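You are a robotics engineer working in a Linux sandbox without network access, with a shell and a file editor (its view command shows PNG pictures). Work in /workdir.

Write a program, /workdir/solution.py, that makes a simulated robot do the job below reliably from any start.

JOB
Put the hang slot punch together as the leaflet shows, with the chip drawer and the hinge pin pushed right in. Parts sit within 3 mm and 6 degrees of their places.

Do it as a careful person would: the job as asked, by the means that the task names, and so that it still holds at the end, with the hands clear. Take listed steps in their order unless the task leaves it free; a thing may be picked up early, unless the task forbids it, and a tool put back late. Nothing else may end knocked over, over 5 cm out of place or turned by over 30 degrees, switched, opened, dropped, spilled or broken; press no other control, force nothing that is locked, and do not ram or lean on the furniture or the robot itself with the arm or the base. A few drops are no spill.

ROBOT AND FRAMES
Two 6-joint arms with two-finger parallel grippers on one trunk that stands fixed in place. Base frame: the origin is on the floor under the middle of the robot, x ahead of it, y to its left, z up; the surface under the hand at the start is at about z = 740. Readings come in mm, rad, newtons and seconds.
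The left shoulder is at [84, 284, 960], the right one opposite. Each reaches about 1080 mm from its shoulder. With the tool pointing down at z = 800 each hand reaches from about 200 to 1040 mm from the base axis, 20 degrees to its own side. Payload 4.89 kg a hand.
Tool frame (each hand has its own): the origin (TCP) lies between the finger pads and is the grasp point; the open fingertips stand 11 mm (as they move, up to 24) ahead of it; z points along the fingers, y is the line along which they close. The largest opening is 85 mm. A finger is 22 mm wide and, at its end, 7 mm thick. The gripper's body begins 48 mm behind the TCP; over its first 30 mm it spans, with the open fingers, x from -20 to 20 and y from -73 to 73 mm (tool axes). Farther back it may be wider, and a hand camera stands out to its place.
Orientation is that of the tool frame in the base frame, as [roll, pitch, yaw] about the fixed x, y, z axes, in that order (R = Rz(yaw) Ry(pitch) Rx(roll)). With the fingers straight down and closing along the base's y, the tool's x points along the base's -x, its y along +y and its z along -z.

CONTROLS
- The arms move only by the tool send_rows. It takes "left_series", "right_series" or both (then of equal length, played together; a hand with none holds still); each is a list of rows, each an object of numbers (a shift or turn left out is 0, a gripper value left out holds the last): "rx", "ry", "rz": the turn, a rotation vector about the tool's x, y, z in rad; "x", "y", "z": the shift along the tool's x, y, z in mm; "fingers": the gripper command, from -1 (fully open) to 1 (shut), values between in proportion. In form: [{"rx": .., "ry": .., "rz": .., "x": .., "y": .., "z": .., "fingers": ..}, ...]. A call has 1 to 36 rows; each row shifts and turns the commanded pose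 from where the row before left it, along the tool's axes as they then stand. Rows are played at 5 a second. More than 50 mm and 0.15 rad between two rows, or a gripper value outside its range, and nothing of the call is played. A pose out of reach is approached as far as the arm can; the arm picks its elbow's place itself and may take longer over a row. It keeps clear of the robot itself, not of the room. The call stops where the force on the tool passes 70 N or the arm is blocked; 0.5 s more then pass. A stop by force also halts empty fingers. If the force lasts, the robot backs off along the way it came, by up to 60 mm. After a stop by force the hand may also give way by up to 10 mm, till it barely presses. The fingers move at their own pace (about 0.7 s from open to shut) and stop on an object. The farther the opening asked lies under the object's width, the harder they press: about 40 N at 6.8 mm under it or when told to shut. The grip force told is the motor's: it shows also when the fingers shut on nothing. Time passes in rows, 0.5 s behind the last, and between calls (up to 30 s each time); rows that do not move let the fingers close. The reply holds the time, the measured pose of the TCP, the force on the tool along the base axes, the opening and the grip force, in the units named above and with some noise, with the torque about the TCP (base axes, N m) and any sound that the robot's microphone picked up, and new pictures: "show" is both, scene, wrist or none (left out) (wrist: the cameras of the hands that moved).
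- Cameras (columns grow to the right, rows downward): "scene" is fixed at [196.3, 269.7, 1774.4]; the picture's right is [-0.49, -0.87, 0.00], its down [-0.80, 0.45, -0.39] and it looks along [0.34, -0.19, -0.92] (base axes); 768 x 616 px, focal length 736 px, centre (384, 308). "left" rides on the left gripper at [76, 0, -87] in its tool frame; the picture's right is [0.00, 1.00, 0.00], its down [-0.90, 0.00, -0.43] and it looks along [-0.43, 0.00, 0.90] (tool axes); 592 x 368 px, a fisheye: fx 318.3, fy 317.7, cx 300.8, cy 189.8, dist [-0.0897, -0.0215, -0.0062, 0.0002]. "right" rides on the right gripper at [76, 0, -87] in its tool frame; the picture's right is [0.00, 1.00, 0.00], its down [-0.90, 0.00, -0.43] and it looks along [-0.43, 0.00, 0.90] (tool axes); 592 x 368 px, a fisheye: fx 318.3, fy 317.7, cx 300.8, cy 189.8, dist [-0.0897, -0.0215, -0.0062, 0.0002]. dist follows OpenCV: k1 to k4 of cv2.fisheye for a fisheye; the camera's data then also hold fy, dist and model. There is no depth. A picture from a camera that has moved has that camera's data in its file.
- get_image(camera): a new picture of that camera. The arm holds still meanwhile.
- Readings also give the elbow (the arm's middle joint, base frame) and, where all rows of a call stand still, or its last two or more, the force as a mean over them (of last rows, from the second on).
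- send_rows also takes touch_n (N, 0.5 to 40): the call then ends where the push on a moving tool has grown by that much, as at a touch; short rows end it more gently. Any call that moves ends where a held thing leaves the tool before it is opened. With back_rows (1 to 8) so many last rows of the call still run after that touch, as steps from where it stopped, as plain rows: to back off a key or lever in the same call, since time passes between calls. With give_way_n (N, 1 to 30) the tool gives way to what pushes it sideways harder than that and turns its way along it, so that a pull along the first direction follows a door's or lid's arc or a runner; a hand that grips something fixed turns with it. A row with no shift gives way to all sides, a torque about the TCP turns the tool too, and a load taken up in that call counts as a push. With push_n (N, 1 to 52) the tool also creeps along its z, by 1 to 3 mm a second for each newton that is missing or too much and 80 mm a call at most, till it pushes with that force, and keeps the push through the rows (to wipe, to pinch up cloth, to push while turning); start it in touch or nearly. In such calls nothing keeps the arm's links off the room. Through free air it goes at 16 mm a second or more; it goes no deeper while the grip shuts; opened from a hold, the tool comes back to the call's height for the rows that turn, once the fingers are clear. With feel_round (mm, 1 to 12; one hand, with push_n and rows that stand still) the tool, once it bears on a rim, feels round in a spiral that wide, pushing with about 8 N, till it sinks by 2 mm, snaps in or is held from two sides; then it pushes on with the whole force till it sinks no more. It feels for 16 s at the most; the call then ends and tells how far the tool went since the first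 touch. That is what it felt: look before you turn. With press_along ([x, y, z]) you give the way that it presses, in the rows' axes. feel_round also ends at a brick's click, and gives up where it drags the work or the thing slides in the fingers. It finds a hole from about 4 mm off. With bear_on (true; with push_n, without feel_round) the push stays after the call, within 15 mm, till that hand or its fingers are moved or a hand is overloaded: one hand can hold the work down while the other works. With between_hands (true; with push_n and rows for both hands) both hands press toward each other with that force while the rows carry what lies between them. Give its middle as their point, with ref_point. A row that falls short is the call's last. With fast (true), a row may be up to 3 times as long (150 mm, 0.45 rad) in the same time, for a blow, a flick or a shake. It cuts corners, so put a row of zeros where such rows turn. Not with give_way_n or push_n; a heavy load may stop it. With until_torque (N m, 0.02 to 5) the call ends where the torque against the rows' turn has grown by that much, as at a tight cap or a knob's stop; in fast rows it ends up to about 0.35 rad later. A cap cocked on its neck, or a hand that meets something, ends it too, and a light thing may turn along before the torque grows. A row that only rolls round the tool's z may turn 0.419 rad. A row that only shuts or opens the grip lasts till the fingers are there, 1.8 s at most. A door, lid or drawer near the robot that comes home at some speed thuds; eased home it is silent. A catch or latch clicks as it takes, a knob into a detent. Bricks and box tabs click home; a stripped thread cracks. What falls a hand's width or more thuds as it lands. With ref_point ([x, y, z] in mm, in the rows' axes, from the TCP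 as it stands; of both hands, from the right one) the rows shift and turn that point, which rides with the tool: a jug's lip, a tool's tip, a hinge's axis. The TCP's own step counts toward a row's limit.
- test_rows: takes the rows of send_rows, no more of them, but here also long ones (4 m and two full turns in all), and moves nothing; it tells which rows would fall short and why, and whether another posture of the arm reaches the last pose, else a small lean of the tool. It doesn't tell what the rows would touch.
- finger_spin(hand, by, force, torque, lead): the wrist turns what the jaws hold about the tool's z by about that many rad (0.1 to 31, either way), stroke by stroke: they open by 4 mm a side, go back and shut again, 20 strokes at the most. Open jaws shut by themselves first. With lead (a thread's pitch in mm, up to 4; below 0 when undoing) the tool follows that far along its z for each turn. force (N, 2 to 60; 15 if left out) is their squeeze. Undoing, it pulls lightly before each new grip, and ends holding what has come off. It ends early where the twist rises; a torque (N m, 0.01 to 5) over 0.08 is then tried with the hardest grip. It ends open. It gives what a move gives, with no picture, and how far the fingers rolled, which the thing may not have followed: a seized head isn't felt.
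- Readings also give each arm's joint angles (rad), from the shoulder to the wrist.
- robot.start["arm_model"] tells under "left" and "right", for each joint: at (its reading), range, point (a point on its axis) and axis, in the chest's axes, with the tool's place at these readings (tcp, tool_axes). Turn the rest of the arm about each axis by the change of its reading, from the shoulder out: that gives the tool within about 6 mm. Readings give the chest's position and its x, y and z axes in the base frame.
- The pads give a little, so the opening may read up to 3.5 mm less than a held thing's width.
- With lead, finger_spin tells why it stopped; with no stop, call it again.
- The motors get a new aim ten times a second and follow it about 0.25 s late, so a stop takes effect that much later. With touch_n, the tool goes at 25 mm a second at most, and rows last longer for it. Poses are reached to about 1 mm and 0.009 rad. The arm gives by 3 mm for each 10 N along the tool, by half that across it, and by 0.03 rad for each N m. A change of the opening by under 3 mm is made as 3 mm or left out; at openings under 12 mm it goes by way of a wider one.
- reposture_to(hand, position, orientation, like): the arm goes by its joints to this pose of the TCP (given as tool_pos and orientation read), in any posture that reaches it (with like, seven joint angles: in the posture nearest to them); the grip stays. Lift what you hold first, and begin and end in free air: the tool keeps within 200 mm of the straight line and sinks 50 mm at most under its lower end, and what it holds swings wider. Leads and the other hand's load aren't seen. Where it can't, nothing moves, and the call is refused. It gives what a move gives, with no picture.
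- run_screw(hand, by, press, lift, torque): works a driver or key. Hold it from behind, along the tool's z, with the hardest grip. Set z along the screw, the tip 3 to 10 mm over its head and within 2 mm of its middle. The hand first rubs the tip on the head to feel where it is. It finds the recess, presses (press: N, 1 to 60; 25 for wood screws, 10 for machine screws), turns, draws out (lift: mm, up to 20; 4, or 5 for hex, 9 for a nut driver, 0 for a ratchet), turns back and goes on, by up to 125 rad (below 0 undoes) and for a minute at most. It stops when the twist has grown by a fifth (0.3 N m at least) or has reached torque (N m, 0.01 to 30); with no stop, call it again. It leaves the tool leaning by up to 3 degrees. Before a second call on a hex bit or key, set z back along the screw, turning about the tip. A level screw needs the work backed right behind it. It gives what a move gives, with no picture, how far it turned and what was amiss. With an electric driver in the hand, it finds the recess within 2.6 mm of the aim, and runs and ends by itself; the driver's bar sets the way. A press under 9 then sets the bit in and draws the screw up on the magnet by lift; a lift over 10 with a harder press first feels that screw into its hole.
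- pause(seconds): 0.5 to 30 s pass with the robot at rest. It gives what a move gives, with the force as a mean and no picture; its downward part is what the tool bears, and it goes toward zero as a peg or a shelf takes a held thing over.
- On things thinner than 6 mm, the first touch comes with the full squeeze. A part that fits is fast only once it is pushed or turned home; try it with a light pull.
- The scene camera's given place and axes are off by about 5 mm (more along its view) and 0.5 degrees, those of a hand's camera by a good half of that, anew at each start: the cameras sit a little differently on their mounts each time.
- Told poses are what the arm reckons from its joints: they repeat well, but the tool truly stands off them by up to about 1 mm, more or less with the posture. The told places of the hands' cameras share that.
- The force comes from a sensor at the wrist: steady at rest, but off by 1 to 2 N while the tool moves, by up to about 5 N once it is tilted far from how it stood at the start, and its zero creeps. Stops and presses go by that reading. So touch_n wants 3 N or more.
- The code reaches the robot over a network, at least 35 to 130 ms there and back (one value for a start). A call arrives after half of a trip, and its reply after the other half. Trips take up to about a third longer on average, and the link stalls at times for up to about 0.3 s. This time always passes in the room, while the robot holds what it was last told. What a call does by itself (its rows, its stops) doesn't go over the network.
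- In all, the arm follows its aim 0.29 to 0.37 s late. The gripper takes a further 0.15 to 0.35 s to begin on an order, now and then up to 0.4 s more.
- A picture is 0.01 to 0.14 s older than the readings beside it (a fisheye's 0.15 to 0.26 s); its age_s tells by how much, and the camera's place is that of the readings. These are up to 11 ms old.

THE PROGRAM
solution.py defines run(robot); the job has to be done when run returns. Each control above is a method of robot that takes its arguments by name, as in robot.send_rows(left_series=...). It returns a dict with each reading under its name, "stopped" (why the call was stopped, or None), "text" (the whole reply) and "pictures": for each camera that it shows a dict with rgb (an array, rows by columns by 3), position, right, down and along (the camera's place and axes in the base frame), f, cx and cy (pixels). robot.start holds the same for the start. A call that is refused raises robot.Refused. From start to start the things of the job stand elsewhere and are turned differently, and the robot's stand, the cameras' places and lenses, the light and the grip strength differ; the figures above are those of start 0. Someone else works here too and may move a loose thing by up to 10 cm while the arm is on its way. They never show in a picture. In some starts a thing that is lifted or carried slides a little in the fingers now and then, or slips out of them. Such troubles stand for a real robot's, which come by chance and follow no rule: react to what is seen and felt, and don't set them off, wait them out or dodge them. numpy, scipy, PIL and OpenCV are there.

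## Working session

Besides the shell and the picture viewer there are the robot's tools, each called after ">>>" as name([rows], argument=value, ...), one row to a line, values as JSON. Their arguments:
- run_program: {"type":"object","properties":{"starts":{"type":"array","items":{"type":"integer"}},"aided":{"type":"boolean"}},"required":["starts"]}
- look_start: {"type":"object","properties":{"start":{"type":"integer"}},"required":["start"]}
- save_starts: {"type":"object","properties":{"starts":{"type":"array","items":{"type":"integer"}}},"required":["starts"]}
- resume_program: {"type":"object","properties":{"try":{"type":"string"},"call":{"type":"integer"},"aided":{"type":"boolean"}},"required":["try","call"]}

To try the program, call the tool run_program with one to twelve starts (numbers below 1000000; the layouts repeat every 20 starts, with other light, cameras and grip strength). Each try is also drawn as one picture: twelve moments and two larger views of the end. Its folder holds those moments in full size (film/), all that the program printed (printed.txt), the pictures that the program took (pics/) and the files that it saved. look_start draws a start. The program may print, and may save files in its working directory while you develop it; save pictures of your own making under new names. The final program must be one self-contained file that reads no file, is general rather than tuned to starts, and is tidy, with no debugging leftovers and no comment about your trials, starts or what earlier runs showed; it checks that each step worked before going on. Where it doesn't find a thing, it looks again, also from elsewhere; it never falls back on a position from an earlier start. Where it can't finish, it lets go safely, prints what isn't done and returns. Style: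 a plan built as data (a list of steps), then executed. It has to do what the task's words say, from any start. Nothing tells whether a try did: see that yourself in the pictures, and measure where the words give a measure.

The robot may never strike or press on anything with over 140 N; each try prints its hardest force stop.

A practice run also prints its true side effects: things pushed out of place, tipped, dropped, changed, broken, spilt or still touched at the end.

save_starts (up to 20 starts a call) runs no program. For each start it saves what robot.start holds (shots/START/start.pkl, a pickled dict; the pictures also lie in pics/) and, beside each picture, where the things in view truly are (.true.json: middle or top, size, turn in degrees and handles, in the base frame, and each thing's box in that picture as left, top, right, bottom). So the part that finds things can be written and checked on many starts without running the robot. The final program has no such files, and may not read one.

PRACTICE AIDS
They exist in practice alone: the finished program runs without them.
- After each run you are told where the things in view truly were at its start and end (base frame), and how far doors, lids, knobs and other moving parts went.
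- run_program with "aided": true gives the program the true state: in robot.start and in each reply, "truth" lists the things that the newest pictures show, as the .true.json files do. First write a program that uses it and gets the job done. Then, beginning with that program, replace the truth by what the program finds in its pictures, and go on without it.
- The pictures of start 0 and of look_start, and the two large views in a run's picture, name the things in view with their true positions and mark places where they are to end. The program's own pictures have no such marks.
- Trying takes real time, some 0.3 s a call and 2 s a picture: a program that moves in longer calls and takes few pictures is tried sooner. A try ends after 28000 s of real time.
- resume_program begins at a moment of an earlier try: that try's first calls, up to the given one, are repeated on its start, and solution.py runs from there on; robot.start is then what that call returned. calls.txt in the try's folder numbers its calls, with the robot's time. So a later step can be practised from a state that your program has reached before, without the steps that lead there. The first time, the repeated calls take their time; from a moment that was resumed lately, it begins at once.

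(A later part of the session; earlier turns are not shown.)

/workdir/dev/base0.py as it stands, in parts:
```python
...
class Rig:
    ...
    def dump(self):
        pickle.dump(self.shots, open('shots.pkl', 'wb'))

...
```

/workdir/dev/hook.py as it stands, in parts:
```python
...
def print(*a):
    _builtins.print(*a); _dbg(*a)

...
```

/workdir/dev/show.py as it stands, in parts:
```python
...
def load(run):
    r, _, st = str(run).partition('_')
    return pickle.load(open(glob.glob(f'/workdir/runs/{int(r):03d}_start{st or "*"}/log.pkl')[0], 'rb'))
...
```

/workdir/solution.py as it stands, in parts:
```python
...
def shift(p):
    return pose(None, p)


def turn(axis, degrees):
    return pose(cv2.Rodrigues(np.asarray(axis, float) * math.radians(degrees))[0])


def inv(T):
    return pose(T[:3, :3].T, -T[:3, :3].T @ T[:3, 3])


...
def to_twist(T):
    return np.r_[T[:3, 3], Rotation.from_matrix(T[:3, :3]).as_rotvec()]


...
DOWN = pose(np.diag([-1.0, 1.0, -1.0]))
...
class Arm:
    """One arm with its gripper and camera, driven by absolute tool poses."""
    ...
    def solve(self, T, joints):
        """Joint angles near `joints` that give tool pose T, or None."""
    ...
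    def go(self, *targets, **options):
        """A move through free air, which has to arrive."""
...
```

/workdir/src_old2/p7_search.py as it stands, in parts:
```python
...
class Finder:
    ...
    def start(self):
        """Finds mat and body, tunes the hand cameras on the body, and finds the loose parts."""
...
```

```bash
cd /workdir && cat src/p9*.py src/p2*.py
```

```text
# ---------------------------------------------------------------------------------- the plan

@dataclass(frozen=True, eq=False)
class Step:
    """One picture of the leaflet. Poses and points are in the body's frame."""
    kind: Kind
    skill: type
    seat: np.ndarray
    start: float                # the part is lined up this far before its seat
    enough: float               # it is safely in once it is this near its seat
    focus: tuple                # where it goes in
    nudges: tuple               # where it is tried, one place after the other
    touch: float = 7.0          # the force (N) that tells that it has caught on its way in
    lead: tuple = (0, 0, 0)     # the point of the part that goes in first, in the part's frame

    @property
    def track(self):
        return [(shift(-gap * self.skill.way) @ self.seat, self.skill.play(gap)) for gap in range(0, self.start, 4)]


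def nudges(*shifts, lift=0.0):
    """Twice where it is measured to be, then to either side by each of the shifts."""
    return tuple(lift * Z + way for way in (0, 0, *(sign * way for way in shifts for sign in (1, -1))))


PLAN = [
    Step(DRAWER, SlideIn, shift((-20.1, 30, 1.5)), 80, 58, (-20.1, -48, 10), nudges(1.2 * X, Z, lift=0.8), 10),
    Step(DIE, LowerIn, shift((POST_X, 0, 20)), 41, 4.5, (-5, 0, 45), nudges(X, Y)),
    Step(GUIDE, LowerIn, shift((POST_X, 0, 24)), 37, 3, (-5, 0, 45), nudges(X, Y)),
    Step(SPRING, LowerIn, shift((POST_X, -POST_Y, 34)), 27, 13, (POST_X, -POST_Y, 50), nudges(1.8 * X)[1:], 4.5),
    Step(SPRING, LowerIn, shift((POST_X, POST_Y, 34)), 27, 13, (POST_X, POST_Y, 50), nudges(1.8 * X)[1:], 4.5),
    Step(HEAD, LowerIn, shift((POST_X, 0, 50)), 12, 2.2, (-5, 0, 50), nudges(X, Y)),
    Step(LEVER, LowerIn, shift((45, 0, 60)), 24, 1.8, (15, 0, 60), nudges(0.8 * Y, X)),
    Step(PIN, SlideIn, shift((45, -BODY_SIDE, 60)), 88, 50, (45, -48, 60), nudges(1.2 * X, 1.2 * Z), 10, (0, 76, 0)),
]
ATTEMPTS = 7


def persist(name, action, recover=lambda: None, attempts=3):
    """Tries an action till it works; False if it never does."""
    for _ in range(attempts):
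        print('==', name)  # debug
        try:
            action()
            return True
        except Trouble as trouble:
            print(f'{name}: {trouble}')
            recover()
    return False


def prepare(bench, finder):
    """Finds mat and body, tunes the hand cameras on the body, and looks the loose parts over."""
    finder.place_mat(bench.robot.start['pictures']['scene'])
    finder.find_body()
    for arm in bench.arms:
        bench.park(bench.other(arm))
        bench.calibrate(arm)
    finder.survey(SWEEPS[0])


def run(robot):
    bench = Bench(robot, [Part(step.kind, step.track) for step in PLAN])
    finder = Finder(bench)
    fittings = [step.skill(bench, finder, step, part) for step, part in zip(PLAN, bench.parts)]
    to_do = list(fittings)
    if persist('looking round', lambda: prepare(bench, finder)):
        while to_do and persist(to_do[0].part.name, to_do[0].attempt, to_do[0].recover, ATTEMPTS):
            to_do.pop(0)
    if not to_do:
        drawer = fittings[0]
        if not (persist('last look', drawer.inspect, attempts=1) or persist(drawer.part.name, drawer.attempt, drawer.recover)):
            to_do = [drawer]
    for arm in bench.arms:
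        persist(f'clearing the {arm.name} hand', lambda: bench.park(arm))
    if to_do:
        print('Not done:', ', '.join(fitting.part.name for fitting in to_do))
    else:
        print('The punch is put together.')
# ------------------------------------------------------------------------------------ shapes

class Shape:
    """Sample points on a thing's edges, and the convex solids that it is made of."""

    def __init__(self, gap=2.0):
        self.gap, self.samples, self.solids = gap, [], []

    def line(self, a, b, r0=0.0, r1=None):
        """A straight edge; with radii, the two outlines of a round rod along it."""
        a, b = np.array(a, float), np.array(b, float)
        n = max(1, round(norm(b - a) / self.gap))
        for s in (np.arange(n) + 0.5) / n:
            r = r0 if r1 is None else r0 + s * (r1 - r0)
            self.samples += [np.r_[a + s * (b - a), (b - a) / norm(b - a), k] for k in {r, -r}]

    def path(self, points, closed=True):
        for a, b in zip(points, list(points[1:]) + ([points[0]] if closed else [])):
            self.line(a, b)

    def arc(self, centre, u, v, r, start=0, end=360, n=14):
        for a in np.radians(start + (end - start) * (np.arange(n) + 0.5) / n):
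            c, s = math.cos(a), math.sin(a)
            self.samples.append(np.r_[centre + r * (c * u + s * v), c * v - s * u, 0])

    def solid(self, points):
        self.solids.append(np.array(points, float))

    def block(self, xs, ys, zs):
        self.solid(list(itertools.product(xs, ys, zs)))

    def drum(self, a, b, u, v, r):
        self.solid([c + r * (math.cos(t) * u + math.sin(t) * v) for c in (a, b) for t in np.arange(10) * math.pi / 5])

    def prism(self, outline, ys):
        """The edges of an (x, z) outline drawn out along y."""
        for y in ys:
            self.path([(x, y, z) for x, z in outline])
        for x, z in outline:
            self.line((x, ys[0], z), (x, ys[1], z))

    def box(self, xs, ys, zs):
        self.prism([(xs[0], zs[0]), (xs[1], zs[0]), (xs[1], zs[1]), (xs[0], zs[1])], ys)
        self.block(xs, ys, zs)

    def done(self):
        samples = np.array(self.samples).reshape(-1, 7)
        self.points, self.tangents, self.radii = samples[:, :3], samples[:, 3:6], samples[:, 6]
        planes = [np.unique(np.round(ConvexHull(s).equations, 4), axis=0) for s in self.solids]
        self.planes = np.float32([np.resize(p, (max(map(len, planes)), 4)) for p in planes])
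        self.corners = np.vstack(self.solids)
        self.centre = (self.corners.min(0) + self.corners.max(0)) / 2
        self.radius = norm(self.corners - self.centre, axis=1).max()
        self.middles = np.array([solid.mean(0) for solid in self.solids])
        self.cores = -self.distances(self.middles)
        return self

    def outline(self, T, eye):
        """The edge samples that face the eye when the shape is at pose T: points and tangents in the world."""
        eye = apply(inv(T), eye)
        side = cross(self.tangents, self.points - eye)
        across = norm(side, axis=1) + 1e-9
        points = self.points + side * (self.radii / across)[:, None]
        keep = ~self.hides(points, eye) & (across > 0.24 * norm(self.points - eye, axis=1))
        return apply(T, points[keep]), self.tangents[keep] @ T[:3, :3].T

    def heights(self, points):
        """For each solid, each of its faces and each point: how far the point is outside the face."""
        return self.planes @ np.vstack([np.transpose(points), np.ones(len(points))], dtype=np.float32)

    def hides(self, points, eye, shrink=0.25):
        """Which points have a solid between them and the eye."""
        start, end = self.heights(points) + shrink, self.heights([eye]) + shrink
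        drop = start - end
        crossing = start / np.where(drop == 0, 1e-9, drop)
        enter, leave = np.where(drop >= 0, crossing, 0).max(1), np.where(drop < 0, crossing, 1).min(1)
        return ((np.maximum(enter, 0) < np.minimum(leave, 1)) & (end.max(1) > 0)).any(0)

    def distances(self, points):
        """At least how far each point is from the solids; below 0 inside."""
        return self.heights(points).max(1).min(0)


POST_X, POST_Y, POST_TOP = 3.0, 17.0, 57.0
BODY_SIDE = 38.0


def body_shape():
    """Origin under the middle of the base; the tower is at +x, the drawer's tunnel at -y."""
    s, top, side = Shape(), 19.6, BODY_SIDE
    s.line((-59, -28.7, top), (-59, 28.7, top))
    s.line((33.2, -side, top), (33.2, side, top))
    s.path([(-26, -15.7, top), (-9.1, -15.7, top), (-9.1, 15.7, top), (-26, 15.7, top)])
    s.path([(-39.3, -side, 15.4), (-0.9, -side, 15.4), (-0.9, -side, 1.5)], closed=False)
    s.line((-39.3, -side, 1.5), (-39.3, -side, 15.4))
    s.solid([(x, k * y, z) for x, y in ((-59, 28.7), (-56.3, 35.3), (-49.7, side), (59, side))
             for k in (-1, 1) for z in (0, top)])
    for x, z in ((33.2, 52.5), (36.3, 52.5), (53.6, 52.5), (59, 52.5)):
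        s.line((x, -28.8, z), (x, 28.8, z))
    for xs, z in (((33.2, 59), 50), ((33.2, 36.3), 52.5), ((53.6, 59), 52.5)):
        s.block(xs, (-28.8, 28.8), (top, z))
    cheek = [(33.2, top), (33.2, 64.6), (34.7, 68.2), (38.3, 69.7), (53.9, 69.7), (57.5, 68.2), (59, 64.6), (59, top)]
    for k in (-1, 1):
        s.line((-49.7, k * side, top), (33.2, k * side, top))
        s.arc((-49.7, k * 28.7, top), -X, k * Y, 9.3, 0, 90, 6)
        for y, foot in ((k * 28.8, 52.5), (k * side, top)):
            s.path([(x, y, max(z, foot)) for x, z in cheek], closed=False)
            s.arc((45, y, 60), X, Z, 3.35)
        s.solid([(x, k * y, z) for x, z in cheek for y in (28.8, side)])
        foot = np.array([POST_X, k * POST_Y, 0])
        s.line(foot + top * Z, foot + 50 * Z, 2.5)
        s.drum(foot + top * Z, foot + POST_TOP * Z, X, Y, 2.4)
    return s.done()


def plate_shape(front, height, step=None):
    """Die plate or guide block. Origin on the underside between the two post holes."""
    s, ys = Shape(), (-28.55, 28.55)
    if step:
        s.prism([(front, step), (-14, step), (-14, 0), (14, 0), (14, height), (front, height)], ys)
        s.block((front, 14), ys, (step, height))
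        s.block((-14, 14), ys, (0, height))
    else:
        s.box((front, 14), ys, (0, height))
    for z, out in ((height, 0.02), (step or 0, -0.02)):
        s.line((-26, -10.8, z + out), (-26, 10.8, z + out))
        s.arc((-20.3, 0, z + out), X, Y, 5.2, -70, 70, 6)
        for k in (-1, 1):
            s.arc((-23, k * 10.8, z + out), X, k * Y, 3.0, 0, 180, 6)
            s.line((-20, k * 6, z + out), (-20, k * 10.8, z + out))
            s.arc((0, k * POST_Y, height if out > 0 else 0), X, Y, 2.55)
    return s.done()


def head_shape():
    """Origin on the plate's underside between the two post holes; the punch hangs at -x."""
    s, top, tip = Shape(), 7.8, -23.4
    s.box((-28.2, 20.3), (-28.6, 28.6), (0, top))
    for z in (top, top + 3.5):
        s.arc((-0.8, 0, z), X, Y, 6.8, n=20)
    s.drum((-0.8, 0, top), (-0.8, 0, top + 3.5), X, Y, 6.8)
    for k in (-1, 1):
        for z in (0, top):
            s.arc((0, k * POST_Y, z), X, Y, 2.7)
        s.line((-22.9, k * 10.9, 0), (-22.9, k * 10.9, tip), 2.85)
        s.arc((-22.9, k * 10.9, tip), X, k * Y, 2.85, 0, 180, 6)
    s.line((-25.7, -10.9, tip), (-25.7, 10.9, tip))
    s.solid([(-22.9 + 2.85 * math.cos(a), k * (10.9 + 2.85 * math.sin(a)), z)
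             for a in np.arange(5) * math.pi / 4 for k in (-1, 1) for z in (0, tip)])
    return s.done()


def drawer_shape():
    """Origin under the middle of the nose; the handle is at -y."""
    s, rim = Shape(), 11.8
    s.box((-18.5, 18.5), (-67.8, 0), (0.6, rim))
    s.path([(-15.6, -64.9, rim), (15.6, -64.9, rim), (15.6, -2.9, rim), (-15.6, -2.9, rim)])
    s.gap = 1.0
    s.box((-10.9, 10.9), (-83.2, -68.1), (1.0, 16.4))
    return s.done()


def spring_shape():
    """Origin under the middle; the axis is z."""
    s = Shape(gap=1.0)
    s.line(0.8 * Z, 14.8 * Z, 5.8)
    for z in (0.3, 15.3):
        s.arc(z * Z, X, Y, 5.8, n=28)
        s.arc(z * Z, X, Y, 4.0, n=20)
    s.drum(0.2 * Z, 15.4 * Z, X, Y, 5.8)
    return s.done()


def lever_shape():
    """Origin in the middle of the bore; the lever reaches out to -x."""
    s, ys = Shape(), (-27.7, 27.7)
    back = [(7.6, 8.8), (6.3, 11.8), (3.3, 13.1), (-46.7, 14.8), (-99.1, 11.5), (-99.1, 3)]
    for y in ys:
        s.path([(x, y, z) for x, z in back + [(-7.8, 3), (-7.8, -9.6), (7.6, -9.6)]])
        s.arc((0, y, 0), X, Z, 3.25)
    for x, z in ((-99.1, 11.5), (-99.1, 3), (-7.8, -9.6), (7.6, -9.6)):
        s.line((x, ys[0], z), (x, ys[1], z))
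    s.line((3.3, ys[0], 8.8), (3.3, ys[1], 8.8), 4.3)
    s.solid([(x, y, z) for x, z in back + [(7.6, 3)] for y in ys])
    s.block((-7.8, 7.6), ys, (-9.6, 4))
    return s.done()


def pin_shape():
    """Origin in the knob's inner face; the tip is at +y."""
    s = Shape(gap=1.5)
    s.line(0 * Y, 68 * Y, 2.3)
    s.line(68 * Y, 76 * Y, 2.3, 1.6)
    s.arc(76 * Y, X, Z, 1.6, n=8)
    s.line(-14 * Y, 0 * Y, 6.65)
    for y in (-14, 0):
        s.arc(y * Y, X, Z, 6.65, n=24)
    s.drum(-14 * Y, 0 * Y, X, Z, 6.65)
    s.drum(0 * Y, 68 * Y, X, Z, 2.3)
    s.drum(0 * Y, 76 * Y, X, Z, 1.6)
    return s.done()


MAT_HALF, MAT_THICKNESS = np.array([170.0, 400.0]), 6.0


def mat_shape():
    """The mat with its wooden rests. Origin in the middle of its top."""
    s = Shape(gap=3.0)
    for xs, ys, top in (((-2.3, 60), (-199.5, -159.5), 14.7), ((-71, -45), (263, 307), 24.7),
                        ((-109, -65), (150, 190), 7.7), ((7, 45), (150, 190), 5.8)):
        for x in xs:
            s.box((x - 3, x + 3), ys, (0, top))
    for y in (-274, -318.7):
        s.box((-89, -71), (y - 4, y + 4), (0, 12))
    s.gap = 8.0
    s.path([(*(MAT_HALF * k), 0) for k in ((1, 1), (1, -1), (-1, -1), (-1, 1))])
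    return s.done()


def room_shape():
    """Keep-out zones in the mat's frame: mat, table, the wall on the left, and the leaflet behind the mat."""
    s = Shape()
    s.block((-MAT_HALF[0], MAT_HALF[0]), (-MAT_HALF[1], MAT_HALF[1]), (-20, 0))
    s.block((-400, 600), (-900, 900), (-200, -MAT_THICKNESS))
    s.block((-900, 900), (612, 900), (-200, 1500))
    s.solid([(x, y, z) for x, z in ((190, -6), (275, 270), (500, 270), (500, -6)) for y in (-330, 330)])
    return s.done()


CAMERA_IN_TOOL = pose(np.array([[0, 1, 0], [-0.9023, 0, -0.4311], [-0.4311, 0, 0.9023]]).T, (76, 0, -87))
FINGER_HALF_WIDTH = 11.0
FINGER_PROFILE = ((0, 7.0, 11), (18, 8.5, 11), (36, 15, 11), (46, 24, 14), (60, 31, 20))


def fingertip(opening):
    """How far the fingertips stand ahead of the TCP."""
    return math.sqrt(57.2 ** 2 - (opening / 2 - 5.5) ** 2) - 33.0


@lru_cache(None)
def gripper_shape(opening):
    """Fingers, body, camera and wrist in the tool frame; `skin` holds points on their surface."""
    s, tip, skin = Shape(), fingertip(opening), []
    ups, thicks, halves = zip(*FINGER_PROFILE)
    for k in (-1, 1):
        for pair in zip(FINGER_PROFILE, FINGER_PROFILE[1:]):
            s.solid([(x, k * (opening / 2 + y), tip - up) for up, thick, half in pair
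                     for x in (-half, half) for y in (0, thick)])
        for up in (0, 4, 8, 13, 18, 24, 30, 36, 46, 60):
            thick, half = np.interp(up, ups, thicks), np.interp(up, ups, halves)
            skin += [(x, k * (opening / 2 + y), tip - up) for x in np.linspace(-half, half, 6)
                     for y in (0, thick / 2, thick)]
    span = 45 + opening / 3
    for xs, ys, zs in (((-20, 20), (-span, span), (-78, -48)), ((-38, 38), (-42, 42), (-150, -78)),
                       ((62, 104), (-22, 22), (-118, -76)), ((-58, 58), (-58, 58), (-290, -150))):
        s.block(xs, ys, zs)
        skin += itertools.product(*(np.linspace(*ends, 4) for ends in (xs, ys, zs)))
    s.skin = np.array(skin)
    return s.done()
```

```bash
cd /workdir && cat src/p3*.py
```

```text
# ------------------------------------------------------------------------------------ vision

class Frame:
    """A pose under an optional parent. A fit may adjust it within `slack` (3 mm, 3 rad values)."""

    def __init__(self, T, slack=None, parent=None, shape=None):
        self.T, self.prior, self.slack, self.parent, self.shape = T, T, slack, parent, shape

    @property
    def world(self):
        return self.parent.world @ self.T if self.parent else self.T

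    @property
    def centre(self):
        return apply(self.world, self.shape.centre)

    def chain(self):
        return [self] + (self.parent.chain() if self.parent else [])

    def distances(self, points):
        return self.shape.distances(apply(inv(self.world), points))

    def hides(self, points, eye, shrink):
        back = inv(self.world)
        return self.shape.hides(apply(back, points), apply(back, eye), shrink)


ARM_SLACK = (0.5, 0.5, 0.5, 0.0015, 0.0015, 0.0015)


class View:
    """One picture with its camera. `mount` corrects the told camera pose, `shake` the arm's."""

    def __init__(self, picture, mount, grippers=()):
        axes = np.array([picture['right'], picture['down'], picture['along']], float).T
        self.told = pose(Rotation.from_matrix(axes).as_matrix(), picture['position'])
        self.mount, self.shake, self.grippers = mount, Frame(np.eye(4), ARM_SLACK), list(grippers)
        self.focal = np.array([picture['f'], picture.get('fy', picture['f'])])
        self.middle, self.bend = np.array([picture['cx'], picture['cy']]), picture.get('dist')
        self.rgb = np.ascontiguousarray(picture['rgb'], np.uint8)
        self.size = np.array(self.rgb.shape[1::-1])
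        self.soft = blur(np.sqrt(self.rgb.astype(np.float32) * 255), 0.6)
        centre = self.soft[60:-60, 120:-120]
        self.grain = max(1.2, float(np.median(norm(centre[:, 2:] - centre[:, :-2], axis=2))) / 2)

    @property
    def world(self):
        return self.told @ self.mount.T @ self.shake.T

    def project(self, points):
        back = inv(self.world)
        x, y, z = np.tensordot(back[:3, :3], points, (1, -1)) + back[:3, 3].reshape((3,) + (1,) * (np.ndim(points) - 1))
        if self.bend is None:
            scale = 1 / np.maximum(z, 1e-3)
        else:
            r = np.sqrt(x * x + y * y) + 1e-9
            theta = np.minimum(np.arctan2(r, z), 1.3)
            (k1, k2, k3, k4), t = self.bend, theta * theta
            scale = theta / r * (1 + t * (k1 + t * (k2 + t * (k3 + t * k4))))
        return np.stack([x * scale * self.focal[0] + self.middle[0], y * scale * self.focal[1] + self.middle[1]], -1)

    def inside(self, pixels, field=0.9):
        u, v = pixels[..., 0], pixels[..., 1]
        ok = (u > 4) & (v > 4) & (u < self.size[0] - 5) & (v < self.size[1] - 5)
        return ok & ((u - self.middle[0]) ** 2 + (v - self.middle[1]) ** 2 < (field * self.focal[0]) ** 2)

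    def sample(self, image, pixels):
        pixels = pixels.astype(np.float32)
        return cv2.remap(image, pixels[..., 0], pixels[..., 1], cv2.INTER_CUBIC, borderMode=cv2.BORDER_REPLICATE)

    @cached_property
    def field(self):
        return edge_field(self.soft, self.grain)

    def match(self, points, ahead):
        """How well the picture's edges run from each point toward the point just ahead of it."""
        pixels = self.project(points)
        dx, dy = np.moveaxis(self.project(ahead) - pixels, -1, 0)
        cos, sin = np.moveaxis(self.sample(self.field, pixels), -1, 0)
        return self.inside(pixels) * (cos * (dy * dy - dx * dx) - 2 * sin * dx * dy) / (dx * dx + dy * dy + 1e-12)

    def visible(self, shape, T, blockers=()):
        """The edge samples of a shape at pose T that this camera sees: points and tangents in the world."""
        eye = self.world[:3, 3]
        points, tangents = shape.outline(T, eye)
        rays, keep = (points - eye) / norm(points - eye, axis=1)[:, None], self.inside(self.project(points))
        for other in blockers:
            if norm(cross(other.centre - eye, rays), axis=1).min(initial=np.inf) < other.shape.radius:
                keep[keep] = ~other.hides(points[keep], eye, -1.0 if other in self.grippers else 0.25)
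        return points[keep], tangents[keep]

    def silhouette(self, things):
        mask, eye = np.zeros(self.rgb.shape[:2], np.uint8), self.world
        for corners in (apply(thing.world, solid) for thing in things for solid in thing.shape.solids):
            if (apply(inv(eye), corners)[:, 2] > 20).all():
                cv2.fillConvexPoly(mask, cv2.convexHull(np.int32(np.round(self.project(corners)))), 1)
        return mask

    def covered(self, things=()):
        """A mask of the pixels that show the grippers or these things."""
        return cv2.dilate(self.silhouette([*things, *self.grippers]), np.ones((5, 5), np.uint8))

    def sparkle(self, things):
        """For each pixel, how much fine contrast there is in every direction at once, off these things' edges."""
        grey = np.log(self.soft + 8).mean(2)
        free = cv2.erode(np.float32(self.novelty(things) > 0.9), np.ones((3, 3), np.uint8))
        gx, gy = (free * cv2.Sobel(grey, cv2.CV_32F, *d) / 8 for d in ((1, 0), (0, 1)))
        xx, yy, xy = (blur(product, 1.6) for product in (gx * gx, gy * gy, gx * gy))
        return np.sqrt(np.maximum((xx + yy) / 2 - np.hypot((xx - yy) / 2, xy), 0))

    def shows(self, point):
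        pixel = self.project(point)
        return self.inside(pixel) and not self.covered()[int(pixel[1]), int(pixel[0])]

    def novelty(self, things):
        """For each pixel, how much an edge there counts: not at all on the grippers, little on these things' edges."""
        weights = np.ones(self.rgb.shape[:2], np.float32)
        for thing in things:
            points, tangents = self.visible(thing.shape, thing.world, [t for t in things if t is not thing])
            ends = np.stack([points + k * thing.shape.gap * tangents for k in (-0.6, 0.6)], 1)
            cv2.polylines(weights, np.int32(np.round(self.project(ends))), False, 0.35, 4)
        return weights * (1 - self.covered())

    def edges(self, points, tangents, reach):
        """Looks across each sample for an edge: its normal, distance (px) and weight."""
        pixels = self.project(points)
        along = self.project(points + 0.1 * tangents) - pixels
        along /= norm(along, axis=1)[:, None]
        normals = along[:, ::-1] * (-1, 1)
        steps = np.arange(-reach - 1.5, reach + 1.6, 0.5)
        across = pixels[:, None] + steps[:, None] * normals[:, None]
        profile = sum(self.sample(self.soft, across + k * along[:, None]) for k in (-1, 0, 1)) / 3
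        slope, steps = norm(profile[:, 4:] - profile[:, :-4], axis=2) / 2, steps[3:-3]
        before, here, after = slope[:, :-2], slope[:, 1:-1], slope[:, 2:]
        peak = (here >= before) & (here > after) & (here > 1.5 * self.grain)
        best = np.arange(len(points)), (peak * np.sqrt(here) * np.exp(-1.4 * (steps / reach) ** 2)).argmax(1)
        a, b, c = before[best], here[best], after[best]
        offset = steps[best[1]] + 0.25 * (a - c) / np.minimum(a - 2 * b + c, -1e-6)
        return normals, offset * peak[best], np.minimum(b / (4 * self.grain + 4), 1) * peak[best]


ROUGH, FINE = (9, 7, 5, 4, 3, 2, 2), (4, 3, 2, 2)     # how far (px) each round of a fit looks for an edge
FEWEST = 40                                             # edge samples; seeing fewer counts against a fit


def free_frames(things, views):
    frames = [f for t in things for f in t.chain()] + [f for v in views for f in (v.mount, v.shake)]
    return [f for f in dict.fromkeys(frames) if f.slack is not None]


def fit(things, views, reaches=ROUGH, blockers=()):
    """Adjusts every frame with slack till the things' edges lie on the pictures' edges.

    Leaves in each thing's `score` the share of its visible edges that were found in place,
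    and in `scores` that share view by view."""
    free = {f: 6 * i for i, f in enumerate(free_frames(things, views))}
    firmness = np.concatenate([np.array(f.slack, float) ** -2 for f in free])
    for reach in reaches:
        H = np.diag(firmness)
        pull = -firmness * np.concatenate([to_twist(inv(f.prior) @ f.T) for f in free])
        for thing in things:
            found, seen = np.zeros((2, len(views)))
            for k, view in enumerate(views):
                others = [t for t in dict.fromkeys((*things, *blockers, *view.grippers)) if t is not thing]
                points, tangents = view.visible(thing.shape, thing.world, others)
                if not len(points):
                    continue
                normals, offsets, weights = view.edges(points, tangents, reach)
                found[k], seen[k] = weights @ np.exp(-offsets ** 2), len(points)
                pixels = view.project(points + 0.01 * np.array([0 * X, X, Y, Z])[:, None])
                gain = ((pixels[1:] - pixels[0]) * normals).sum(2).T / 0.01
                links = [(f, f.world, 1) for f in thing.chain()]
                links += [(view.mount, view.told @ view.mount.T, -1), (view.shake, view.world, -1)]
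                J = np.zeros((len(points), len(pull)))
                for frame, T, sign in links:
                    if frame in free:
                        g = sign * gain @ T[:3, :3]
                        J[:, free[frame]:free[frame] + 6] = np.c_[g, cross(apply(inv(T), points), g)]
                weights = weights / (1 + (offsets / max(0.6, reach / 3)) ** 2) ** 2
                H += J.T @ (J * weights[:, None])
                pull += J.T @ (weights * offsets)
            thing.score, thing.scores = found.sum() / max(seen.sum(), FEWEST), found / np.maximum(seen, FEWEST)
        step = np.linalg.solve(H, pull)
        for frame, i in free.items():
            frame.T = frame.T @ from_twist(step[i:i + 6])
    return things[0].score


def best_fit(thing, frame, starts, views, reaches, blockers=()):
    """Fits the thing from several start poses of `frame`, and keeps the best."""
    frames, results = free_frames([thing], views), []
    fresh = [f.T for f in frames]
    for start in starts:
        for f, T in zip(frames, fresh):
            f.T = T
        frame.T = frame.prior = start
        results.append((fit([thing], views, reaches, blockers), thing.scores, start, [f.T for f in frames]))
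    thing.score, thing.scores, frame.prior, poses = max(results, key=lambda r: r[0])
    for f, T in zip(frames, poses):
        f.T = T
    return thing.score


def refit(thing, frame, spans, views, blockers=(), keep=3):
    """Fits a thing that may have moved: first searches `frame` over `spans` (3 mm, 3 rad values) for good starts."""
    frame.T = frame.prior
    before, spans, random = frame.world, np.array(spans, float), np.random.default_rng(0)
    samples = []
    for view in views:
        others = [b for b in (*blockers, *view.grippers) if b is not thing]
        points, tangents = view.visible(thing.shape, thing.world, others)
        if len(points):
            every = 1 + len(points) // 110
            samples.append((view, [apply(inv(before), p[::every]) for p in (points, points + 0.1 * tangents)]))
    twists = random.uniform(-1, 1, (1200, 6)) * spans
    for jitter in (0.2, 0.1, 0.05, 0):
        turns, total = Rotation.from_rotvec(twists[:, 3:]).as_matrix().transpose(0, 2, 1), np.zeros(len(twists))
        for view, pair in samples:
            total += view.match(*(apply(before, p @ turns + twists[:, None, :3]) for p in pair)).sum(1)
        elite = twists[np.argsort(-total)[:50]]
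        twists = np.repeat(elite, 10, 0) + random.normal(0, jitter, (500, 6)) * spans
    starts, lever = [np.zeros(6)], np.r_[1, 1, 1, [thing.shape.radius] * 3]
    for twist in elite:
        if len(starts) <= keep and all(norm((twist - other) * lever) > min(2.5, lever[3] / 12) for other in starts):
            starts.append(twist)
    return best_fit(thing, frame, [frame.prior @ from_twist(twist) for twist in starts], views, (5,) + FINE, blockers)


def lattice(centre, half, cell):
    """A level grid of points round `centre`; rows run along y, columns along x."""
    xs, ys = (np.arange(-int(h / cell), int(h / cell) + 1) * cell for h in half)
    return centre + np.stack([*np.meshgrid(xs, ys), np.zeros((len(ys), len(xs)))], -1)


def edge_field(image, grain):
    """An image's edges, as the cosine and sine of twice the direction across them."""
    image = cv2.medianBlur(image, 3)
    gx, gy = (cv2.Sobel(image, cv2.CV_32F, *d) / 8 for d in ((1, 0), (0, 1)))
    field = np.stack([(gx * gx - gy * gy).sum(2), 2 * (gx * gy).sum(2)], -1)
    field /= ((gx * gx + gy * gy).sum(2) + (3 * grain + 2) ** 2)[..., None]
    return blur(field, 1.5)


@dataclass(eq=False)
class Guess:
    score: float
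    T: np.ndarray
    unusual: bool = False


def propose(shape, stances, views, novelties, spot, spread):
    """Poses within `spread` of a spot on the ground, each with how well its outline matches the views."""
    cell = float(np.clip(shape.radius / 28, 0.7, 2.0))
    n, centre, windows, guesses = int(spread / cell), spot + 12 * Z, [], []
    grid = lattice(centre, [1.3 * shape.radius + spread + 12] * 2, cell)
    for view, novelty in zip(views, novelties):
        pixels = view.project(grid)
        field = edge_field(view.sample(view.soft, pixels), view.grain)
        field *= (view.inside(pixels) * view.sample(novelty, pixels))[..., None]
        windows.append(np.lib.stride_tricks.sliding_window_view(field, (2 * n + 1,) * 2, (0, 1)))
    for stance in stances:
        for yaw in stance.yaws:
            T = placed(turn(Z, yaw) @ stance.pose, shape.centre, centre)
            T[2, 3] += spot[2] - apply(T, shape.corners)[:, 2].min()
            total, count = 0, 0
            for view, window in zip(views, windows):
                eye = view.world[:3, 3]
                points, tangents = shape.outline(T, eye)
                a, b = ((eye + (p - eye) * ((centre[2] - eye[2]) / (p[:, 2:] - eye[2])))[::2, :2]
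                        for p in (points, points + tangents))
                twice = 2 * np.arctan2(*(b - a).T[::-1])
                i, j = np.clip(np.round((a - grid[0, 0, :2]) / cell).astype(int) - n, 0, len(window) - 1).T
                total = total - np.tensordot(np.c_[np.cos(twice), np.sin(twice)].astype(np.float32), window[j, i], 2)
                count += len(a)
            j, i = np.unravel_index(total.argmax(), total.shape)
            guesses.append(Guess(total.max() / count, shift(((i - n) * cell, (j - n) * cell, 0)) @ T, stance.unusual))
    return guesses


def best_guesses(guesses, keep):
    """The best guesses that differ clearly from one another."""
    best = []
    for guess in sorted(guesses, key=lambda g: -g.score):
        if len(best) < keep and all(apart(other.T, guess.T, 30) > 13 for other in best):
            best.append(guess)
    return best


def blur(image, sigma):
    return cv2.GaussianBlur(image, (0, 0), sigma)


class Chart:
    """One view laid out on a grid over the table. For each point: whether it is `seen`, how `odd` it is against
    the even colour of its zone, how `busy` it is, and its `tint` (red and blue over green) against the first zone."""

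    def __init__(self, view, grid, zones, things):
        pixels = view.project(grid)
        self.seen = view.inside(pixels, 0.8) & (view.sample(view.covered(things), pixels) == 0)
        self.seen &= (self.seen & zones[0]).sum() > 200
        sharp = np.log(view.sample(view.soft, pixels).clip(0) + 8)
        image, rest, grounds = cv2.medianBlur(sharp, 3), np.zeros_like(sharp), []
        for zone in (self.seen & zone for zone in zones):
            if zone.sum() > 200:
                grounds.append(np.median(image[zone], 0))
                shade, even = image - grounds[-1], 0
                for sigma, tolerance in ((25, 0.34), (12, 0.17), (8, 0.1)):
                    plain = (zone & (norm(shade - even, axis=2) < tolerance)).astype(np.float32)
                    even = blur(shade * plain[..., None], sigma) / (blur(plain, sigma)[..., None] + 1e-3)
                rest[zone] = (shade - even)[zone]
        grey, image = rest.mean(2), image - (grounds[0] if grounds else 0)
        self.odd = np.clip(np.hypot(grey / 0.08, norm(rest - grey[..., None], axis=2) / 0.035) - 0.6, 0, 1)
        self.busy = np.clip(blur((sharp - blur(sharp, 1.2)).mean(2) ** 2, 1.2) ** 0.5 / 0.04 - 0.5, 0, 1)
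        self.tint = image[..., ::2] - image[..., 1:2]


def blobness(image, sigma):
    """How much each place is a round blob of about this size, rather than a strip or an edge."""
    xx, yy, xy = (cv2.Sobel(blur(image, sigma), cv2.CV_32F, *d) / 4 for d in ((2, 0), (0, 2), (1, 1)))
    return -sigma ** 2 * ((xx + yy) / 2 + np.hypot((xx - yy) / 2, xy))


def peaks(image, count, least, spacing):
    """The rows and columns of an image's highest places, at least `spacing` apart."""
    image, found = image.astype(np.float32), []
    while len(found) < count and image.max() > least:
        found.append(np.unravel_index(image.argmax(), image.shape))
        cv2.circle(image, (int(found[-1][1]), int(found[-1][0])), round(spacing), -1e9, -1)
    return found
```

```bash
cd /workdir && cat dev/build.py dev/sub.py && ls dev runs && cat tmp/t42* | head -40 && python3 - <<'E'
import pickle,numpy as np
s=pickle.load(open('shots/82/start.pkl','rb'))
for k,v in s['arm_model'].items():
    print(k)
    if isinstance(v,dict):
        for a,b in v.items(): print('  ',a,np.round(b,3).tolist() if not isinstance(b,str) else b)
    else: print(v)
E
```

```text
import sys, glob, re
src = ''.join(open(f).read() for f in sorted(glob.glob('/workdir/src/p*.py')))
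open('/workdir/dev/sol.py', 'w').write(src)
if '--final' in sys.argv:
    out = ''.join(l for l in src.splitlines(True) if not l.rstrip().endswith('# debug'))
else:
    src = ''.join(l.replace('print(', '_dbg(') if l.rstrip().endswith('# debug') else l for l in src.splitlines(True))
    out = src + '\n\n' + ''.join(open(a).read() for a in sys.argv[1:] if a.endswith('.py')) + open('/workdir/dev/hook.py').read()
open('/workdir/solution.py', 'w').write(out)
compile(out, 'solution.py', 'exec')
def sub(p,a,b,n=1):
    p=p if '/' in p else __import__('glob').glob(f'/workdir/src/{p}*.py')[0]
    s=open(p).read(); assert s.count(a)>=1,(p,a); assert n==0 or s.count(a)==n,(p,a,s.count(a)); open(p,'w').write(s.replace(a,b))
def between(p,a,b,new):
    p=__import__('glob').glob(f'/workdir/src/{p}*.py')[0]
    s=open(p).read(); i=s.index(a); j=s.index(b,i) if b else len(s); open(p,'w').write(s[:i]+new+s[j:])
dev:
aided.py
base0.py
bench.py
build.py
bundle.py
calls.py
collect.py
crop.py
data.py
fake.py
fit0.py
geom.py
gridcal.py
hook.py
m1.py
m2.py
m3.py
m4.py
m5.py
m6.py
mont.py
moves.py
names.py
orth.py
shapes0.py
show.py
sol.py
sub.py

runs:
002_start0
003_start13
004_start13
005_start13
006_start13
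007_start13
008_start0
008_start10
008_start11
008_start6
009_start0
009_start1
009_start11
009_start2
010_start20
010_start23
010_start25
010_start27
010_start31
010_start36
013_start80
013_start81
013_start82
013_start83
013_start84
013_start85
013_start86
013_start87
013_start88
013_start91
013_start94
013_start96
from sys import path, argv; path.insert(0,'/workdir/dev')
from data import *
L=load(argv[1])
for c in map(int,argv[2:]):
    print(c,L['calls'][c-1][2]['text'][:900].replace('\n',' | ')); print()Traceback (most recent call last):
  File "<stdin>", line 2, in <module>
FileNotFoundError: [Errno 2] No such file or directory: 'shots/82/start.pkl'
```

```bash
cd /workdir && cat dev/hook.py dev/data.py && ls shots | head -80 | tr '\n' ' ' && python3 - <<'E'
import pickle,numpy as np
s=pickle.load(open('shots/2/start.pkl','rb'))
print(s.keys())
for k,v in s['arm_model'].items():
    print(k)
    if isinstance(v,dict):
        for a,b in v.items(): print('  ',a,np.round(b,3).tolist() if not isinstance(b,str) else b)
    else: print(v)
E
```

```text
# ---- development logging (left out of the final build)
import pickle as _pickle, traceback as _traceback, time as _time
np.set_printoptions(suppress=True, linewidth=200)
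_LOG = dict(views=[], fits=[], calls=[])
_fit, _run, _view_init = fit, run, View.__init__
_NCALL = [0]
import builtins as _builtins
_DBG = open('debug.txt', 'w')
def _dbg(*a):
    _builtins.print(f'[{_NCALL[0]}]', *a, file=_DBG, flush=True)
def print(*a):
    _builtins.print(*a); _dbg(*a)

def _init(self, picture, mount, grippers=()):
    _view_init(self, picture, mount, grippers)
    self.index = len(_LOG['views'])
    _LOG['views'].append(dict(picture={k: (v if k != 'rgb' else cv2.imencode('.png', v)[1]) for k, v in picture.items()},
                              mount=mount.T, grippers=[(g.T, g.opening) for g in grippers], truth=_LOG.get('truth'), call=_NCALL[0]))
View.__init__ = _init
_gr = Arm.gripper.fget
def _gripper(self):
    g = _gr(self); g.opening = round(self.opening); return g
Arm.gripper = property(_gripper)

_best_fit = best_fit
_DEPTH = [0]
def best_fit(thing, frame, starts, views, reaches, blockers=()):
    before = [thing.world]
    _DEPTH[0] += 1
    out = _best_fit(thing, frame, starts, views, reaches, blockers)
    _DEPTH[0] -= 1
    _note([thing], before, views, blockers)
    return out

def fit(things, views, reaches=ROUGH, blockers=()):
    before = [t.world for t in things]
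    out = _fit(things, views, reaches, blockers)
    if not _DEPTH[0]:
        _note(things, before, views, blockers)
    return out

def _note(things, before, views, blockers):
    _LOG['fits'].append(dict(things=[(getattr(t, 'name', 'mat'), t.world, b, t.score) for t, b in zip(things, before)],
                             views=[(v.index, v.world) for v in views],
                             blockers=[(getattr(t, 'name', 'mat'), t.world) for t in blockers if t not in things]))

class _Proxy:
    def __init__(self, robot):
        self._r = robot; self.start = robot.start; self.Refused = robot.Refused
    def __getattr__(self, name):
        f = getattr(self._r, name)
        def call(**kw):
            _NCALL[0] += 1
            r = f(**kw)
            if r.get('truth'): _LOG['truth'] = r['truth']
            _LOG.setdefault('cpu', []).append(_time.process_time())
            _LOG['calls'].append((name, {k: v for k, v in kw.items()}, {k: v for k, v in r.items() if k != 'pictures'}))
            for line in r['text'].split('\n'):
                if any(w in line for w in ('sound', 'heard', 'click', 'thud', 'left the')):
                    _dbg('   !!', line[:200])
            return r
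        return call

def run(robot):
    t0 = _time.process_time()
    try:
        _run(_Proxy(robot))
    except Exception:
        print(_traceback.format_exc()[-1500:])
    finally:
        print('cpu', round(_time.process_time() - t0), 'pictures', len(_LOG['views']))
        _pickle.dump(_LOG, open('log.pkl', 'wb'))
import time, sys; sys.path.insert(0,'/workdir/dev')
from show import *
from bench import calib
import os
def survey_data(run):
    """scene view, 6 survey views, truth, mat frame, body part"""
    L=load(run); r=int(run.split('_')[0])
    if r==8:
        idx=(5,6,7,18,19,20); cal=((1,2,3,4),(14,15,16,17))
    else:
        idx=(5,6,7,12,13,14); cal=((1,2,3,4),(8,9,10,11))
    truth={}
    for i in (0,)+idx[:3 if r==8 else 6]:
        for t in L['views'][i]['truth']: truth[t['name'],tuple(t['centre'])]=t
    T=[t for t in truth.values()]
    m=mat_of(run); T=layout(int(run.split('_')[1]))
    fn=f'/workdir/tmp/mounts_{run}.pkl'
    if not os.path.exists(fn):
        pickle.dump([calib(L,c,shift(m+(42,0,0)))[0].T for c in cal],open(fn,'wb'))
    ms=pickle.load(open(fn,'rb'))
    views=[getview(L,i) for i in idx]
    for k,v in enumerate(views): v.mount.T=ms[k//3]
    body=Part(BODY); body.put(shift(m+(42,0,0)))
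    return getview(L,0),views,T,Frame(shift(m),shape=mat_shape()),body
RUNS=['8_0','8_6','8_10','8_11','9_0','9_1','9_2','9_11']
import json
def layout(start):
    T={}
    for f in sorted(glob.glob(f'/workdir/shots/{start%20}/**/*.true.json',recursive=True)):
        d=json.load(open(f)); d=d if isinstance(d,list) else d.get('things',d)
        for t in d: T[t['name'],tuple(t['centre'])]=t
    return list(T.values())
def mat_of(run):
    m=[np.array(t['centre']) for t in layout(int(run.split('_')[1])) if 'mat' in t['name']][0]; m[2]=746; return m
0 1 10 11 12 13 14 15 16 17 18 19 2 3 4 40 41 42 43 44 45 46 47 48 49 5 50 51 52 53 54 55 56 57 58 59 6 60 61 62 63 64 65 66 67 68 69 7 70 71 72 73 74 75 76 77 78 79 8 9 dict_keys(['stopped', 'text', 't', 'left_tool_pos', 'left_orientation', 'left_wrist_force', 'left_moment', 'left_grip_width', 'left_grip_force', 'left_joint angles', 'left_elbow', 'right_tool_pos', 'right_orientation', 'right_wrist_force', 'right_moment', 'right_grip_width', 'right_grip_force', 'right_joint angles', 'right_elbow', 'chest position', 'chest axes', 'pictures', 'arm_model'])
left
   at [0.076, 0.102, 0.0, 1.758, 1.86, 1.571, 0.075]
   range [[-2.967, 2.967], [-1.658, 1.955], [0.0, 0.0], [0.035, 2.862], [-1.152, 4.765], [-2.967, 2.967], [-3.054, 3.054]]
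   point [[60.0, 420.0, 0.0], [49.6, 282.4, 0.0], [49.6, 282.4, 0.0], [102.4, 409.8, 422.8], [477.1, 381.4, 311.2], [467.5, 254.8, 311.2], [567.3, 247.2, 211.2]]
   axis [[0.0, 0.0, -1.0], [0.076, 0.997, 0.0], [0.0, 0.0, 0.0], [0.076, 0.997, 0.0], [-0.076, -0.997, 0.0], [0.997, -0.076, 0.0], [-0.0, 0.0, 1.0]]Traceback (most recent call last):
  File "<stdin>", line 7, in <module>
    return _wrapfunc(a, 'round', decimals=decimals, out=out)
    return _wrapit(obj, method, *args, **kwds)
    result = getattr(arr, method)(*args, **kwds)
numpy._core._exceptions._UFuncOutputCastingError: Cannot cast ufunc 'multiply' output from dtype('float64') to dtype('bool') with casting rule 'same_kind'
```

```bash
cd /workdir && cp solution.py tmp/solution_013.py && cat > dev/probe.py <<'E'


def run(robot):
    import pickle, time
    readings = dict(robot.start)
    arms = [Arm(robot, readings, n) for n in ('left', 'right')]
    rng = np.random.default_rng(1)
    out = []
    t0 = time.time()
    for arm in arms:
        arm.go(shift((430, arm.side * 350, 1046)) @ DOWN)
    for i in range(900):
        arm = arms[i % 2]
        p = (rng.uniform(120, 380), arm.side * rng.uniform(-150, 600), rng.uniform(760, 1000))
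        T = shift(p) @ turn(Z, rng.uniform(-130, 130)) @ DOWN @ turn(Y, rng.uniform(-30, 30)) @ turn(X, rng.uniform(-15, 15))
        rows = [dict(zip(('x', 'y', 'z', 'rx', 'ry', 'rz'), to_twist(inv(arm.aim) @ T).tolist()))]
        try:
            r = robot.test_rows(**{arm.name + '_series': rows})
        except robot.Refused as e:
            r = dict(text='REFUSED ' + str(e))
        out.append((arm.name, T, arm.solve(T, arm.zero), {k: v for k, v in r.items() if k != 'pictures'}))
        if i < 6:
            print(i, np.round(p), r)
    print(time.time() - t0)
    pickle.dump((out, {k: v for k, v in robot.start.items() if k != 'pictures'}), open('probe.pkl', 'wb'))
E
cat src/p1*.py src/p2*.py src/p3*.py src/p4*.py dev/probe.py > solution.py && python3 -c "import solution"
```

```text
(no output)
```

>>> run_program(starts=[2], aided=true)

```text
start 2: the program ran to its end; ended at 87 s after 902 calls; force stops 0; side effects: none; picture: runs/014_start2/film.png
truly, at the start (base frame, mm): chip drawer middle [491.0, -131.0, 754.0], turned -8.0 degrees; die plate middle [344.0, 154.0, 756.0], turned -90.0 degrees; guide block middle [458.0, 154.0, 757.0], turned -90.0 degrees; return spring middle [284.0, 255.0, 754.0], turned -158.0 degrees; return spring middle [441.0, 84.0, 754.0], turned 32.0 degrees; punch head middle [393.0, 352.0, 754.0], turned -40.0 degrees; slot punch lever middle [325.0, 5.0, 753.0], turned 68.0 degrees; hinge pin middle [328.0, -135.0, 751.0], turned -53.0 degrees; punch leaflet middle [758.0, -101.0, 873.0], turned -79.0 degrees; slot punch body middle [474.0, -16.0, 781.0], turned -90.0 degrees; grey work mat middle [432.0, -16.0, 755.0], turned -90.0 degrees
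truly, at the end (base frame, mm): chip drawer middle [491.0, -131.0, 754.0], turned -8.0 degrees; die plate middle [344.0, 154.0, 756.0], turned -90.0 degrees; guide block middle [458.0, 154.0, 757.0], turned -90.0 degrees; return spring middle [284.0, 255.0, 754.0], turned -158.0 degrees; return spring middle [441.0, 84.0, 754.0], turned 32.0 degrees; punch head middle [393.0, 352.0, 754.0], turned -40.0 degrees; slot punch lever middle [325.0, 5.0, 753.0], turned 68.0 degrees; hinge pin middle [328.0, -135.0, 751.0], turned -53.0 degrees; slot punch body middle [474.0, -16.0, 781.0], turned -90.0 degrees
0, 4.0], 'yaw': -90.0, 'tilt': 0, 'foot_top_z': [754.0, 758.0]}, {'name': 'guide block', 'centre': [458.0, 154.0, 757.0], 'size': [57.0, 46.0, 10.0], 'yaw': -90.0, 'tilt': 0, 'foot_top_z': [752.0, 762.0]}, {'name': 'return spring', 'centre': [284.0, 255.0, 754.0], 'size': [12.0, 12.0, 16.0], 'yaw': -158.0, 'tilt': 0, 'foot_top_z': [746.0, 762.0]}, {'name': 'return spring', 'centre': [441.0, 84.0, 754.0], 'size': [12.0, 12.0, 16.0], 'yaw': 32.0, 'tilt': 0, 'foot_top_z': [746.0, 762.0]}, {'name': 'punch head', 'centre': [393.0, 352.0, 754.0], 'size': [57.0, 48.0, 36.0], 'yaw': -40.0, 'tilt': 33, 'foot_top_z': [727.0, 782.0]}, {'name': 'slot punch lever', 'centre': [325.0, 5.0, 753.0], 'size': [56.0, 108.0, 25.0], 'yaw': 68.0, 'tilt': 8, 'foot_top_z': [733.0, 773.0]}, {'name': 'hinge pin', 'centre': [328.0, -135.0, 751.0], 'size': [91.0, 14.0, 14.0], 'yaw': -53.0, 'tilt': 3, 'foot_top_z': [742.0, 761.0]}, {'name': 'slot punch body', 'centre': [474.0, -16.0, 781.0], 'size': [76.0, 118.0, 70.0], 'yaw': -90.0, 'tilt': 0, 'foot_top_z': [746.0, 816.0]}], 'pictures': {}}
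5 [254.  63. 910.] {'stopped': None, 'text': 'every row is in reach', 'every row is in reach': '', 'truth': [{'name': 'chip drawer', 'centre': [491.0, -131.0, 754.0], 'size': [83.0, 37.0, 17.0], 'yaw': -8.0, 'tilt': 0, 'foot_top_z': [746.0, 763.0]}, {'name': 'die plate', 'centre': [344.0, 154.0, 756.0], 'size': [57.0, 54.0, 4.0], 'yaw': -90.0, 'tilt': 0, 'foot_top_z': [754.0, 758.0]}, {'name': 'guide block', 'centre': [458.0, 154.0, 757.0], 'size': [57.0, 46.0, 10.0], 'yaw': -90.0, 'tilt': 0, 'foot_top_z': [752.0, 762.0]}, {'name': 'return spring', 'centre': [284.0, 255.0, 754.0], 'size': [12.0, 12.0, 16.0], 'yaw': -158.0, 'tilt': 0, 'foot_top_z': [746.0, 762.0]}, {'name': 'return spring', 'centre': [441.0, 84.0, 754.0], 'size': [12.0, 12.0, 16.0], 'yaw': 32.0, 'tilt': 0, 'foot_top_z': [746.0, 762.0]}, {'name': 'punch head', 'centre': [393.0, 352.0, 754.0], 'size': [57.0, 48.0, 36.0], 'yaw': -40.0, 'tilt': 33, 'foot_top_z': [727.0, 782.0]}, {'name': 'slot punch lever', 'centre': [325.0, 5.0, 753.0], 'size': [56.0, 108.0, 25.0], 'yaw': 68.0, 'tilt': 8, 'foot_top_z': [733.0, 773.0]}, {'name': 'hinge pin', 'centre': [328.0, -135.0, 751.0], 'size': [91.0, 14.0, 14.0], 'yaw': -53.0, 'tilt': 3, 'foot_top_z': [742.0, 761.0]}, {'name': 'slot punch body', 'centre': [474.0, -16.0, 781.0], 'size': [76.0, 118.0, 70.0], 'yaw': -90.0, 'tilt': 0, 'foot_top_z': [746.0, 816.0]}], 'pictures': {}}
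231.17917585372925
```

```bash
cd /workdir && cp tmp/solution_013.py solution.py && python3 - <<'E'
import pickle,numpy as np,re,collections
out,start=pickle.load(open('runs/014_start2/probe.pkl','rb'))
c=collections.Counter(re.sub(r'-?\d+(\.\d+)?','#',o[3]['text']) for o in out)
for k,v in c.most_common(30): print(v,k[:420])
print([list(o[3].keys()) for o in out if 'every row' not in o[3]['text']][:2])
print(start['chest position'],start['chest axes'])
E
```

```text
608 every row is in reach
81 right hand would fall short: row # (row #: the arm would meet the robot's body; short by # mm and # rad; no clear posture reaches the last pose from here; it does with the tool turned by [#, #, #] rad about the base axes)
80 left hand would fall short: row # (row #: the arm would meet the robot's body; short by # mm and # rad; no clear posture reaches the last pose from here; it does with the tool turned by [#, #, #] rad about the base axes)
55 left hand would fall short: row # (row #: the arm would meet the robot's body; short by # mm and # rad; no clear posture reaches the last pose from here)
37 right hand would fall short: row # (row #: the arm would meet the robot's body; short by # mm and # rad; no clear posture reaches the last pose from here)
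14 left hand would fall short: row # (row #: the arm would meet the robot's body; short by # mm and # rad; another posture of the arm reaches the last pose)
11 right hand would fall short: row # (row #: the arm would meet the robot's body; short by # mm and # rad; another posture of the arm reaches the last pose)
5 right hand would fall short: row # (row #: joint # at its end (# is at the shoulder); short by # mm and # rad; another posture of the arm reaches the last pose)
5 left hand would fall short: row # (row #: joint # at its end (# is at the shoulder); short by # mm and # rad; another posture of the arm reaches the last pose)
1 right hand would fall short: row # (row #: the arm would meet the other arm; short by # mm and # rad; no clear posture reaches the last pose from here)
1 right hand would fall short: row # (row #: joint # at its end (# is at the shoulder); short by # mm and # rad; no clear posture reaches the last pose from here; it does with the tool turned by [#, #, #] rad about the base axes)
1 left hand would fall short: row # (row #: the arm would meet the other arm; short by # mm and # rad; no clear posture reaches the last pose from here; it does with the tool turned by [#, #, #] rad about the base axes)
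1 right hand would fall short: row # (row #: the arm would meet the other arm; short by # mm and # rad; no clear posture reaches the last pose from here; it does with the tool turned by [#, #, #] rad about the base axes)
[['stopped', 'text', 'left hand would fall short', 'truth'], ['stopped', 'text', 'left hand would fall short', 'truth']]
[0.0, -0.1, 960.0] [[1.0, 0.0, 0.0], [0.0, 1.0, 0.0], [0.0, 0.0, 1.0]]
```

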